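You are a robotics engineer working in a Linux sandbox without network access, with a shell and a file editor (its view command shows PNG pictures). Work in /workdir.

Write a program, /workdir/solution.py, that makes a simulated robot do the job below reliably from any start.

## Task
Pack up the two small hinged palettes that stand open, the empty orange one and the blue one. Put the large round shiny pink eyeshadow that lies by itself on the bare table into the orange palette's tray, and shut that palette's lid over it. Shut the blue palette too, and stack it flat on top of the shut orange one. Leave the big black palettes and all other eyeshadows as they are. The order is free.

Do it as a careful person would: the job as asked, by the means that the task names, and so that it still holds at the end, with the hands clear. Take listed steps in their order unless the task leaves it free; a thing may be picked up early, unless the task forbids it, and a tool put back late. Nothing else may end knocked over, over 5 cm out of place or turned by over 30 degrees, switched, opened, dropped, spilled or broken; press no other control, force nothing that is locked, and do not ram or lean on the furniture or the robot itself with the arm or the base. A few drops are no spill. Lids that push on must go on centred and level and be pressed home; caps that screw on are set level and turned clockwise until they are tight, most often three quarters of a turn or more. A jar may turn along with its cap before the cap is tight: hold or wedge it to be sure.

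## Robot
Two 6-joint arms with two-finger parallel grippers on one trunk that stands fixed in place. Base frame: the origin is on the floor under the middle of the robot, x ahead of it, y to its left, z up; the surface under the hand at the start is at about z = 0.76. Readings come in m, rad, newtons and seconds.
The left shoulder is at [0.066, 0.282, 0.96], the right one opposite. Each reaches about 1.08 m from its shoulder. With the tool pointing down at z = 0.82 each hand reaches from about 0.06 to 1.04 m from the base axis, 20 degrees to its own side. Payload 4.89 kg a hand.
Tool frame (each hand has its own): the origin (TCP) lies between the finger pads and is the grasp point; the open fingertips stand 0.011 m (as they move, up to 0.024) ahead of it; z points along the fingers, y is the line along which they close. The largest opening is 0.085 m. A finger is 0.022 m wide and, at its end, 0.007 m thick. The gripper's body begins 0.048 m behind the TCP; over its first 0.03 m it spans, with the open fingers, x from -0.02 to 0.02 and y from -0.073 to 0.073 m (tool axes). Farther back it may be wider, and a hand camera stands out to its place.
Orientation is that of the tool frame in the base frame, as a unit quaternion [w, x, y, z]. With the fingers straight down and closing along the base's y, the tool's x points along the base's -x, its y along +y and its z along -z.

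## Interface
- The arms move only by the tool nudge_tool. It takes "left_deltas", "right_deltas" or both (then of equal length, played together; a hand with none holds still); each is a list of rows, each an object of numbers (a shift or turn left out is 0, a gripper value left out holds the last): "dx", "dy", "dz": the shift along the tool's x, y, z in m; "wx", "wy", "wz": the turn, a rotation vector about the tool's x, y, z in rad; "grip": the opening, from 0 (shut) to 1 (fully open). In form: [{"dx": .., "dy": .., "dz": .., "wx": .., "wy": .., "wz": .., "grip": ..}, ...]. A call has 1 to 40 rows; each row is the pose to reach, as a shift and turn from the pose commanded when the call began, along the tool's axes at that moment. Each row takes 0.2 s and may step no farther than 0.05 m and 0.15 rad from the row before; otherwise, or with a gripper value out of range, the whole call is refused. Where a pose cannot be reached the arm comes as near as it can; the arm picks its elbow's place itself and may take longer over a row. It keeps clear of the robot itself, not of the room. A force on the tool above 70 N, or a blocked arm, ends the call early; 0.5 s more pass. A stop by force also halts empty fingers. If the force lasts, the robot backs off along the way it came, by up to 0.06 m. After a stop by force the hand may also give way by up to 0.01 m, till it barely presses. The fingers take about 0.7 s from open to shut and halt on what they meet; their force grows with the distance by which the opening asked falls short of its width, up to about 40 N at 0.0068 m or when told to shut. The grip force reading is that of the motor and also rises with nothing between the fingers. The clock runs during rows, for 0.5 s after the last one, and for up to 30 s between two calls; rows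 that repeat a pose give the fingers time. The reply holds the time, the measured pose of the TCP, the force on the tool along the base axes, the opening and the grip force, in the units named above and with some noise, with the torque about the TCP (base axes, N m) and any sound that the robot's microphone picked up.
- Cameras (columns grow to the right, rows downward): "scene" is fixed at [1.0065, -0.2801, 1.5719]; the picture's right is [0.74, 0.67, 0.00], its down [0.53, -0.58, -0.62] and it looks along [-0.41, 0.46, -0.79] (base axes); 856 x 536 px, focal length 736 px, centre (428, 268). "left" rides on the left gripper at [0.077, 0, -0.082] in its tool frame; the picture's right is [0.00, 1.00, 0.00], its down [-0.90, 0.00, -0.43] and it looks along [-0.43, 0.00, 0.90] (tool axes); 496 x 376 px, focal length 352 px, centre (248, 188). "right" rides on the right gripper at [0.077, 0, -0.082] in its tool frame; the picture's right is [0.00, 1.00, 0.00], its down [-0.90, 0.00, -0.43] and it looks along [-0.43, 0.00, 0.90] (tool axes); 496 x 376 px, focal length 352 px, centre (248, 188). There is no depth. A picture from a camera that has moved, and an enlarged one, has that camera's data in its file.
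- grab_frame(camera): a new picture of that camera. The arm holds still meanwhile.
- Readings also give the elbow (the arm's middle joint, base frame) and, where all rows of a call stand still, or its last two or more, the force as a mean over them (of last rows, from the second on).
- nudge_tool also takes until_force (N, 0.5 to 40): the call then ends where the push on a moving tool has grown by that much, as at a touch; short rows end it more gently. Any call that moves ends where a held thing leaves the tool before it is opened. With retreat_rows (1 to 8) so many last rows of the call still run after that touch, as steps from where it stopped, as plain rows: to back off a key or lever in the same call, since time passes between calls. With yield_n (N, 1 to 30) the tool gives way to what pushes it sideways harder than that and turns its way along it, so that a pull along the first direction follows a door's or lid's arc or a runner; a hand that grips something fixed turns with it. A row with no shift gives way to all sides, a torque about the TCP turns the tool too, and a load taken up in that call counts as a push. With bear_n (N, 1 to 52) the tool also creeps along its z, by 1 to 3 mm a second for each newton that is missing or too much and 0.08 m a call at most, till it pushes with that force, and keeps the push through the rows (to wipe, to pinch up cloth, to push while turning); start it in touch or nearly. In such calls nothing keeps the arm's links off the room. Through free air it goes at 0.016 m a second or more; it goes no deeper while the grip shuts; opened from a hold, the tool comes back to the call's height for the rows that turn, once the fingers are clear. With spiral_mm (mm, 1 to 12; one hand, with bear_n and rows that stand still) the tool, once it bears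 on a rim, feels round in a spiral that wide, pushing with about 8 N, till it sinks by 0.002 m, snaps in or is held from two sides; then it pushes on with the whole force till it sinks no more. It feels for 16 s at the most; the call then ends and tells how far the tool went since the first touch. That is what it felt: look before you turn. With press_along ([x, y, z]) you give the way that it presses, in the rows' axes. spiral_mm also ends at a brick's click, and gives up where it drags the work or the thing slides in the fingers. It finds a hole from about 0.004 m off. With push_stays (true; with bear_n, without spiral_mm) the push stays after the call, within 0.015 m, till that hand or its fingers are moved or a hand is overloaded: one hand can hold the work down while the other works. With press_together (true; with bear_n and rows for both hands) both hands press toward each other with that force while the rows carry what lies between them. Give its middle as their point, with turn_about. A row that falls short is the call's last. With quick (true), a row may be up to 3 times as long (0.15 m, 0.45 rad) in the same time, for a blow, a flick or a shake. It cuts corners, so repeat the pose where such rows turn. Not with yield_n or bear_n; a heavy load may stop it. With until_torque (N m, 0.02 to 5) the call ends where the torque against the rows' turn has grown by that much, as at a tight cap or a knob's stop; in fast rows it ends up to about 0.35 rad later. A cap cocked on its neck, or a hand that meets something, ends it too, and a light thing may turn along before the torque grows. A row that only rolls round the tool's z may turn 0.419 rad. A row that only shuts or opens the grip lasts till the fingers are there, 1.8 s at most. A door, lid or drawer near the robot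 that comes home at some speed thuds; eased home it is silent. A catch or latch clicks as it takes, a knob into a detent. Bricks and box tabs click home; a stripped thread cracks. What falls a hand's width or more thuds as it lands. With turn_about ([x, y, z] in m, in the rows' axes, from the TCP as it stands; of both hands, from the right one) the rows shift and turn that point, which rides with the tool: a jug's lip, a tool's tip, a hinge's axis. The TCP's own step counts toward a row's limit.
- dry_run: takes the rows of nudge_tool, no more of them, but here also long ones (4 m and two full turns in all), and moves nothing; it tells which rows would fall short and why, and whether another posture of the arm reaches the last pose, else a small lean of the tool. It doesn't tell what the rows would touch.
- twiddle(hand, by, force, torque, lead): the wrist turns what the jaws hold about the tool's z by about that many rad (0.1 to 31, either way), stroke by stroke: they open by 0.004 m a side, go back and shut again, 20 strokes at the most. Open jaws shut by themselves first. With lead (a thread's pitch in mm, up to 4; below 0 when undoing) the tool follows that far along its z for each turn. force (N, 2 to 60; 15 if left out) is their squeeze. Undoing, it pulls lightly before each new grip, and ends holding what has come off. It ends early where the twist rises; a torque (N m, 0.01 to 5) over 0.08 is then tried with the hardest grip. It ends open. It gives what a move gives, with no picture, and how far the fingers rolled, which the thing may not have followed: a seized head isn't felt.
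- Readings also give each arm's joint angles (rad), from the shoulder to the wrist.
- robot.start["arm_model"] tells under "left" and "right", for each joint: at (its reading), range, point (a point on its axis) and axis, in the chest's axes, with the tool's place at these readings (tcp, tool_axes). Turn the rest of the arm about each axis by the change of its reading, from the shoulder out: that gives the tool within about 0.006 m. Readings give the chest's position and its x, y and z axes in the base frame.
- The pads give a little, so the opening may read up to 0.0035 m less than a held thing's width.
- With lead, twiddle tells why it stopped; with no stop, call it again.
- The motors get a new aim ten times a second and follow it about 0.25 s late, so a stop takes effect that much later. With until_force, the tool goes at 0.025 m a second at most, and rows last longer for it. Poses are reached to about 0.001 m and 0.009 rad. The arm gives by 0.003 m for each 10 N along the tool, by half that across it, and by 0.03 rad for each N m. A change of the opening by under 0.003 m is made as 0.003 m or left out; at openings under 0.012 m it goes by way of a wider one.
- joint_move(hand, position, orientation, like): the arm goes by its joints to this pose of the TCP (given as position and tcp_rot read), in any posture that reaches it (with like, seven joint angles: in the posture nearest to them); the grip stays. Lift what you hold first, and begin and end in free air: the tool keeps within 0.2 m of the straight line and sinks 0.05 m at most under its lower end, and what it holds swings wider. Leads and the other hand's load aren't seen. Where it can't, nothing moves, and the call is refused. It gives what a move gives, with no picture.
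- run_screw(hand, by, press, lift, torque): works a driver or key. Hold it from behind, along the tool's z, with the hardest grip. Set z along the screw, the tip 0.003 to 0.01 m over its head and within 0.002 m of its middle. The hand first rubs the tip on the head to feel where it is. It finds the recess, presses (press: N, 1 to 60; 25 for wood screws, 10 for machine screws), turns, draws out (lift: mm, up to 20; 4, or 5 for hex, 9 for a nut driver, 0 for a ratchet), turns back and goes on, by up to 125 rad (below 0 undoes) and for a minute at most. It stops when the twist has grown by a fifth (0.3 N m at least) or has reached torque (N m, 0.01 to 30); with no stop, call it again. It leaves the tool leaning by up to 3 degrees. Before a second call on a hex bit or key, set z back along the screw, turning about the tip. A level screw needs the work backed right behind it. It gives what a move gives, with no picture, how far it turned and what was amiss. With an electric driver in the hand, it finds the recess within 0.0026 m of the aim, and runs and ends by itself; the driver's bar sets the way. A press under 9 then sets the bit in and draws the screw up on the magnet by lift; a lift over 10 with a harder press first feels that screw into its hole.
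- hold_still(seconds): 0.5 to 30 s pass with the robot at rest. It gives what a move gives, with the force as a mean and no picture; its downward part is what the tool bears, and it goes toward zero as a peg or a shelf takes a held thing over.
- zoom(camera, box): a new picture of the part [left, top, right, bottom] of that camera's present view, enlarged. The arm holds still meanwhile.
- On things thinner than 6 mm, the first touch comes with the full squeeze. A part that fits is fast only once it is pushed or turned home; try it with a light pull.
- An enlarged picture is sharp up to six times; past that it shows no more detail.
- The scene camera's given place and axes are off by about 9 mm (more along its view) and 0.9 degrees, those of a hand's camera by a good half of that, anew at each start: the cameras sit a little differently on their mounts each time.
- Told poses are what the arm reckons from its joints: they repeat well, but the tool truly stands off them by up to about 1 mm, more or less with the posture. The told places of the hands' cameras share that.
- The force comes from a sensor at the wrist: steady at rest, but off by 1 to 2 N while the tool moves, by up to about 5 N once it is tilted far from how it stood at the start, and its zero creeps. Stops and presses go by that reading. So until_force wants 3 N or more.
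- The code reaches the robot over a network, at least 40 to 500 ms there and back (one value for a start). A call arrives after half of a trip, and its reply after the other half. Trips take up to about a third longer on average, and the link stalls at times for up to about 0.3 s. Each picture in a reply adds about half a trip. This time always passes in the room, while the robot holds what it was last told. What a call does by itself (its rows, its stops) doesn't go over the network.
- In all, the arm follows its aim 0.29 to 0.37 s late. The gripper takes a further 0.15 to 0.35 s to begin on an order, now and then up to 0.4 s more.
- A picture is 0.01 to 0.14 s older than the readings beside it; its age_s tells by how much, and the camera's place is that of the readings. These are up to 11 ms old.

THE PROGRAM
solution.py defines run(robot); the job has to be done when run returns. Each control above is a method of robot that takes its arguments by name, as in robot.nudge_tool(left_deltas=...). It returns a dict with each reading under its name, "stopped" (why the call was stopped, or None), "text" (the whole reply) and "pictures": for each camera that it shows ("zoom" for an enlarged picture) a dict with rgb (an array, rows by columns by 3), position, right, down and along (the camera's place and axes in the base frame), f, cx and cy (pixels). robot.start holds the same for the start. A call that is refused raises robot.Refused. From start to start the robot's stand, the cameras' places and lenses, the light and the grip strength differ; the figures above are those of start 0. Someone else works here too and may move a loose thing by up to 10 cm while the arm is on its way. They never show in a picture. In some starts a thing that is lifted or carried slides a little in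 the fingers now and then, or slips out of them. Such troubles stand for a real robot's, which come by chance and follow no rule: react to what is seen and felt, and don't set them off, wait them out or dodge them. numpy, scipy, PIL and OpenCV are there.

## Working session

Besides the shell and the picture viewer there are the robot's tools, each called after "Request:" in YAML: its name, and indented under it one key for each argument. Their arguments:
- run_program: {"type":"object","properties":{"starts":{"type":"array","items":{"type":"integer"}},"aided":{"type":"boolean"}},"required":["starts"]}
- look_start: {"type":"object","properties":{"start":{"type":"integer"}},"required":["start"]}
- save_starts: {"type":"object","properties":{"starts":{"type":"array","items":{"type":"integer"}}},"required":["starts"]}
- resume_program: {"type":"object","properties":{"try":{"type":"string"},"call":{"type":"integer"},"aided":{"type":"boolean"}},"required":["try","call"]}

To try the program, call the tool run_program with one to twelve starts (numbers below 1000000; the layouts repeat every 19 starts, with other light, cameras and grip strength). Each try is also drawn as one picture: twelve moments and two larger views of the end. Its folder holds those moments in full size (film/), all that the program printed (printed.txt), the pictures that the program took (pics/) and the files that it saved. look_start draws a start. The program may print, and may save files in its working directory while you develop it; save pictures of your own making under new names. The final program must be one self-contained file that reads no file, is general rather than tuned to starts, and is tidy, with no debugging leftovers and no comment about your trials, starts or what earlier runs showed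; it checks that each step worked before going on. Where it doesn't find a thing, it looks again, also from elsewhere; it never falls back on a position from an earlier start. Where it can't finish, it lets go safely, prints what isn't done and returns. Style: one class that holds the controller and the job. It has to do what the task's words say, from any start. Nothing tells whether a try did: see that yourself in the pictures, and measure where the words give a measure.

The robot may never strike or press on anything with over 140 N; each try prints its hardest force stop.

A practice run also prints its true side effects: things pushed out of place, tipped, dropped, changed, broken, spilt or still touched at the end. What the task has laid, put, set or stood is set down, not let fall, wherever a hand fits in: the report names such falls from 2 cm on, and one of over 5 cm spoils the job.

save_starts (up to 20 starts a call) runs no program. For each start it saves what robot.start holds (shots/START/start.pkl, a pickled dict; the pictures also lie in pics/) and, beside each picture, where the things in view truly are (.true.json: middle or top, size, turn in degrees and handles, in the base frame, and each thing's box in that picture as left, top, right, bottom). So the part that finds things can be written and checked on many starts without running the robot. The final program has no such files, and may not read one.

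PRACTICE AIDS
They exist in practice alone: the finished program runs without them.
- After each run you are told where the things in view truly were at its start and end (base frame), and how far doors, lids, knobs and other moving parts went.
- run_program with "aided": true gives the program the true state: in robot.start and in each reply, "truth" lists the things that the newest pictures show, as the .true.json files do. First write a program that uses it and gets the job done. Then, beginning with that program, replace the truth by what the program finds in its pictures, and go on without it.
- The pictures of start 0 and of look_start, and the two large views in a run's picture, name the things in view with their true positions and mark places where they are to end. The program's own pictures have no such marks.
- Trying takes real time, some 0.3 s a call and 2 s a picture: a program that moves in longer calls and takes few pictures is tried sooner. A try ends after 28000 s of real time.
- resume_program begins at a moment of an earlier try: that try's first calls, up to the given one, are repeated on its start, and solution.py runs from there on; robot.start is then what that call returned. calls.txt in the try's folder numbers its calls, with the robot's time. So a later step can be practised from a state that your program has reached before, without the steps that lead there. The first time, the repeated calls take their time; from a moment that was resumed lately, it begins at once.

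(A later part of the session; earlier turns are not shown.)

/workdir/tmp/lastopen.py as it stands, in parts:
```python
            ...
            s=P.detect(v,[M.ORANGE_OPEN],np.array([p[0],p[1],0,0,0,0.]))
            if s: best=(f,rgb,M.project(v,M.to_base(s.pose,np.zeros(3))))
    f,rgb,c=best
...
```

Request:
resume_program:
  try: "025_start401777"
  call: 116

```text
start 401777: the program ran to its end; ended at 231 s after 0 calls; force stops 0; side effects: none; picture: runs/028_start401777/film.png
truly, at the start (base frame, m): round salmon metallic eyeshadow middle [0.643, -0.134, 0.762], turned -135.0 degrees; nine-pan palette top [0.735, 0.0, 0.764], turned -45.0 degrees; nine-pan palette lid middle [0.78, 0.045, 0.827], turned to 88.0 degrees (shut 0.0, open 180.0); ocean palette lid middle [0.933, 0.197, 0.809], turned to 100.1 degrees (shut 0.0, open 150.0); ocean palette middle [0.898, 0.163, 0.765], turned -135.0 degrees; nine-pan palette middle [0.735, 0.0, 0.765], turned -135.0 degrees; release button of the pan lifter middle [0.718, -0.293, 0.88], slid to -0.0 (shut 0.0, open 0.01); face cloth middle [0.46, -0.286, 0.763], its own corners [[0.463, -0.137, 0.763], [0.315, -0.277, 0.763], [0.455, -0.427, 0.763], [0.603, -0.287, 0.764]], 100% lying open; magnetic pan lifter middle [0.718, -0.293, 0.822], turned -135.0 degrees; shader brush middle [0.618, -0.408, 0.784], turned -45.0 degrees; blending brush middle [0.6, -0.426, 0.784], turned -45.0 degrees; brush rest middle [0.608, -0.417, 0.773], turned -135.0 degrees; lifter stand middle [0.718, -0.293, 0.782], turned -135.0 degrees; swatch tile middle [0.675, -0.364, 0.763], turned -135.0 degrees; nine-pan palette spine middle [0.777, 0.042, 0.766], turned to 46.0 degrees (shut 0.0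, open 90.0)
truly, at the end (base frame, m): nine-pan palette top [0.736, 0.003, 0.764], turned -45.0 degrees; nine-pan palette lid middle [0.736, 0.003, 0.773], turned to -0.0 degrees (shut 0.0, open 180.0); ocean palette lid middle [0.738, 0.004, 0.787], turned to -0.0 degrees (shut 0.0, open 150.0); ocean palette middle [0.738, 0.004, 0.779], turned -135.0 degrees; nine-pan palette middle [0.736, 0.003, 0.765], turned -135.0 degrees; nine-pan palette spine middle [0.776, 0.041, 0.768], turned to 90.0 degrees (shut 0.0, open 90.0); lifter stand middle [0.718, -0.293, 0.782], turned -135.0 degrees; swatch tile middle [0.675, -0.364, 0.763], turned -135.0 degrees; blending brush middle [0.6, -0.426, 0.784], turned -45.0 degrees
truly, parts that move: nine-pan palette lid turns from 0 (shut) to 180 (open) degrees: 88 at the start, -0 to 88 on the way, -0 at the end; ocean palette lid turns from 0 (shut) to 150 (open) degrees: 100.1 at the start, -0 to 100.1 on the way, -0 at the end; release button of the pan lifter slides from 0 (shut) to 10 (open) mm: -0 at the start, -0 to -0 on the way, -0 at the end; nine-pan palette spine turns from 0 (shut) to 90 (open) degrees: 46 at the start, 46 to 90 on the way, 90 at the end
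None | [0.7688, 0.0363, 0.8238] 0.0732 0.1 [0.2, -0.1, -0.8]
t: 230.6
left_position: [0.7688, 0.0363, 0.8238]
left_tcp_rot: [0.001, 0.384, 0.923, 0.0]
left_contact_force: [0.2, -0.1, -0.8]
left_moment: [0.02, 0.04, -0.02]
left_grip_width: 0.0732
left_gripper_force: 0.1
left_joint angles: [0.33, 0.906, 0.0, 1.075, 1.984, 1.573, -0.459]
left_elbow: [0.3739, 0.3051, 1.222]
right_position: [0.3798, -0.5199, 1.14
```

```bash
cd /workdir; cp main.py solution.py; md5sum main.py solution.py runs/025_start401777/solution.py
```

```text
9a238cae572126566d4cf57398e4a83b  main.py
9a238cae572126566d4cf57398e4a83b  solution.py
9a238cae572126566d4cf57398e4a83b  runs/025_start401777/solution.py
```

```bash
cd /workdir; sed -i 's/if s: best=/if s and s.edges.visible>0.98: best=/' tmp/lastopen.py; python3 tmp/lastopen.py tmp/lo.png runs/025_start*; grep -h -c "did not come" runs/02[45]_start*/printed.txt | tr '\n' ' '; echo; grep -H "did not come\|not where\|drawing\|brush\|finger\|Not done" runs/02[45]_start*/printed.txt | sed 's/runs.//;s/.printed.txt//' ; md5sum solution.py runs/024_start121/solution.py; grep -n "open(\|import \|truth" solution.py | head -20
```

```text
0 0 1 1 0 0 0 0 0 0 0 0 0 0 0 0 0 0 0 2 0 4 0 0 
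024_start122:The pink eyeshadow is not where it was; looking again.
024_start123:The pink eyeshadow did not come all the way; looking again.
024_start123:The pink eyeshadow is not where it was; looking again.
024_start124:The blue palette did not come all the way; looking again.
024_start126:The pink eyeshadow is not where it was; looking again.
024_start129:The blue palette lies too far out to grip; drawing it nearer.
024_start131:The pink eyeshadow is not where it was; looking again.
025_start136:The blue palette is not where it was; looking again.
025_start139:The pink eyeshadow did not come all the way; looking again.
025_start139:The blue palette did not come all the way; looking again.
025_start401777:The pink eyeshadow is not where it was; looking again.
025_start401777:The blue palette did not come all the way; looking again.
025_start401777:The blue palette did not come all the way; looking again.
025_start401777:The blue palette did not come all the way; looking again.
025_start401777:The blue palette did not come all the way; looking again.
025_start908264:The blue palette is not where it was; looking again.
9a238cae572126566d4cf57398e4a83b  solution.py
9a238cae572126566d4cf57398e4a83b  runs/024_start121/solution.py
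10:from types import SimpleNamespace
12:import cv2
13:import numpy as np
14:from scipy.optimize import least_squares
15:from scipy.spatial.transform import Rotation
138:            seen = self.find_open(ORANGE_OPEN)
197:            seen = self.find_open(opened, closed)
229:            seen = self.find_open(BLUE_SHUT, BLUE_OPEN)
345:    def find_open(self, *shapes):
```

View /workdir/tmp/lo.png

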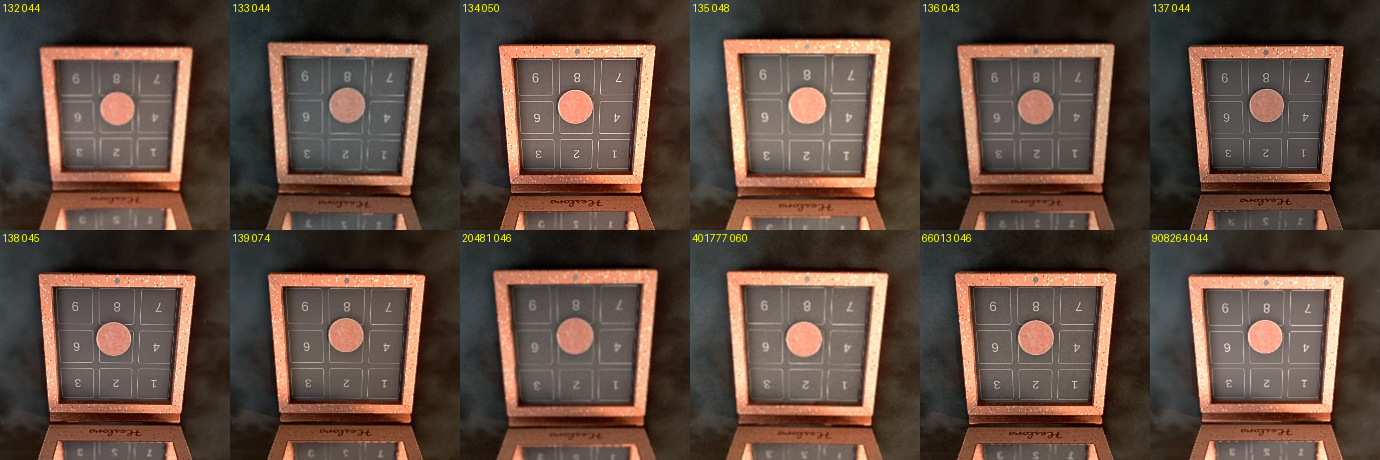

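View /workdir/runs/025_start908264/film.png

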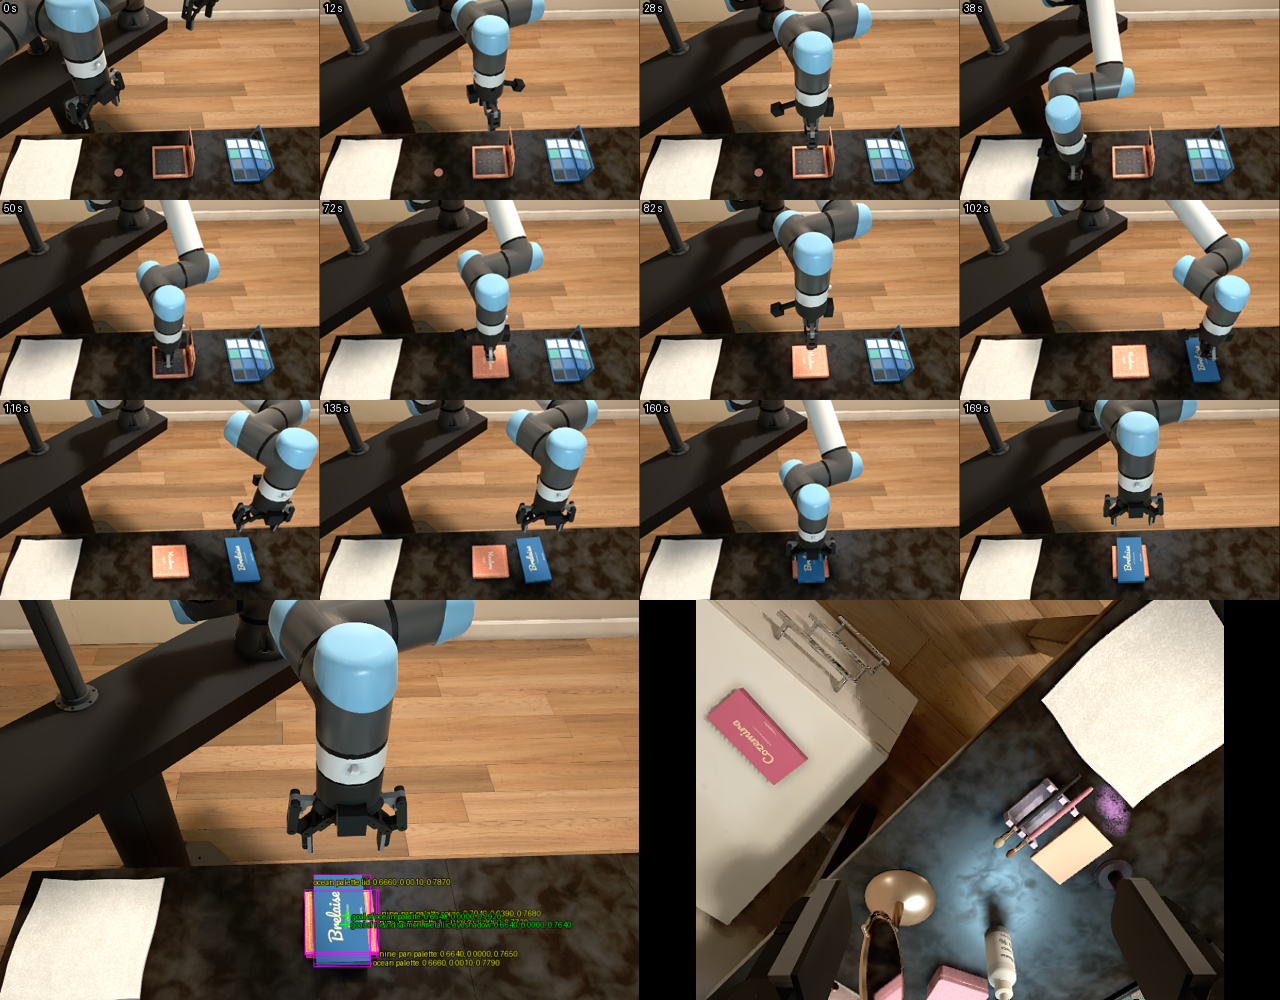

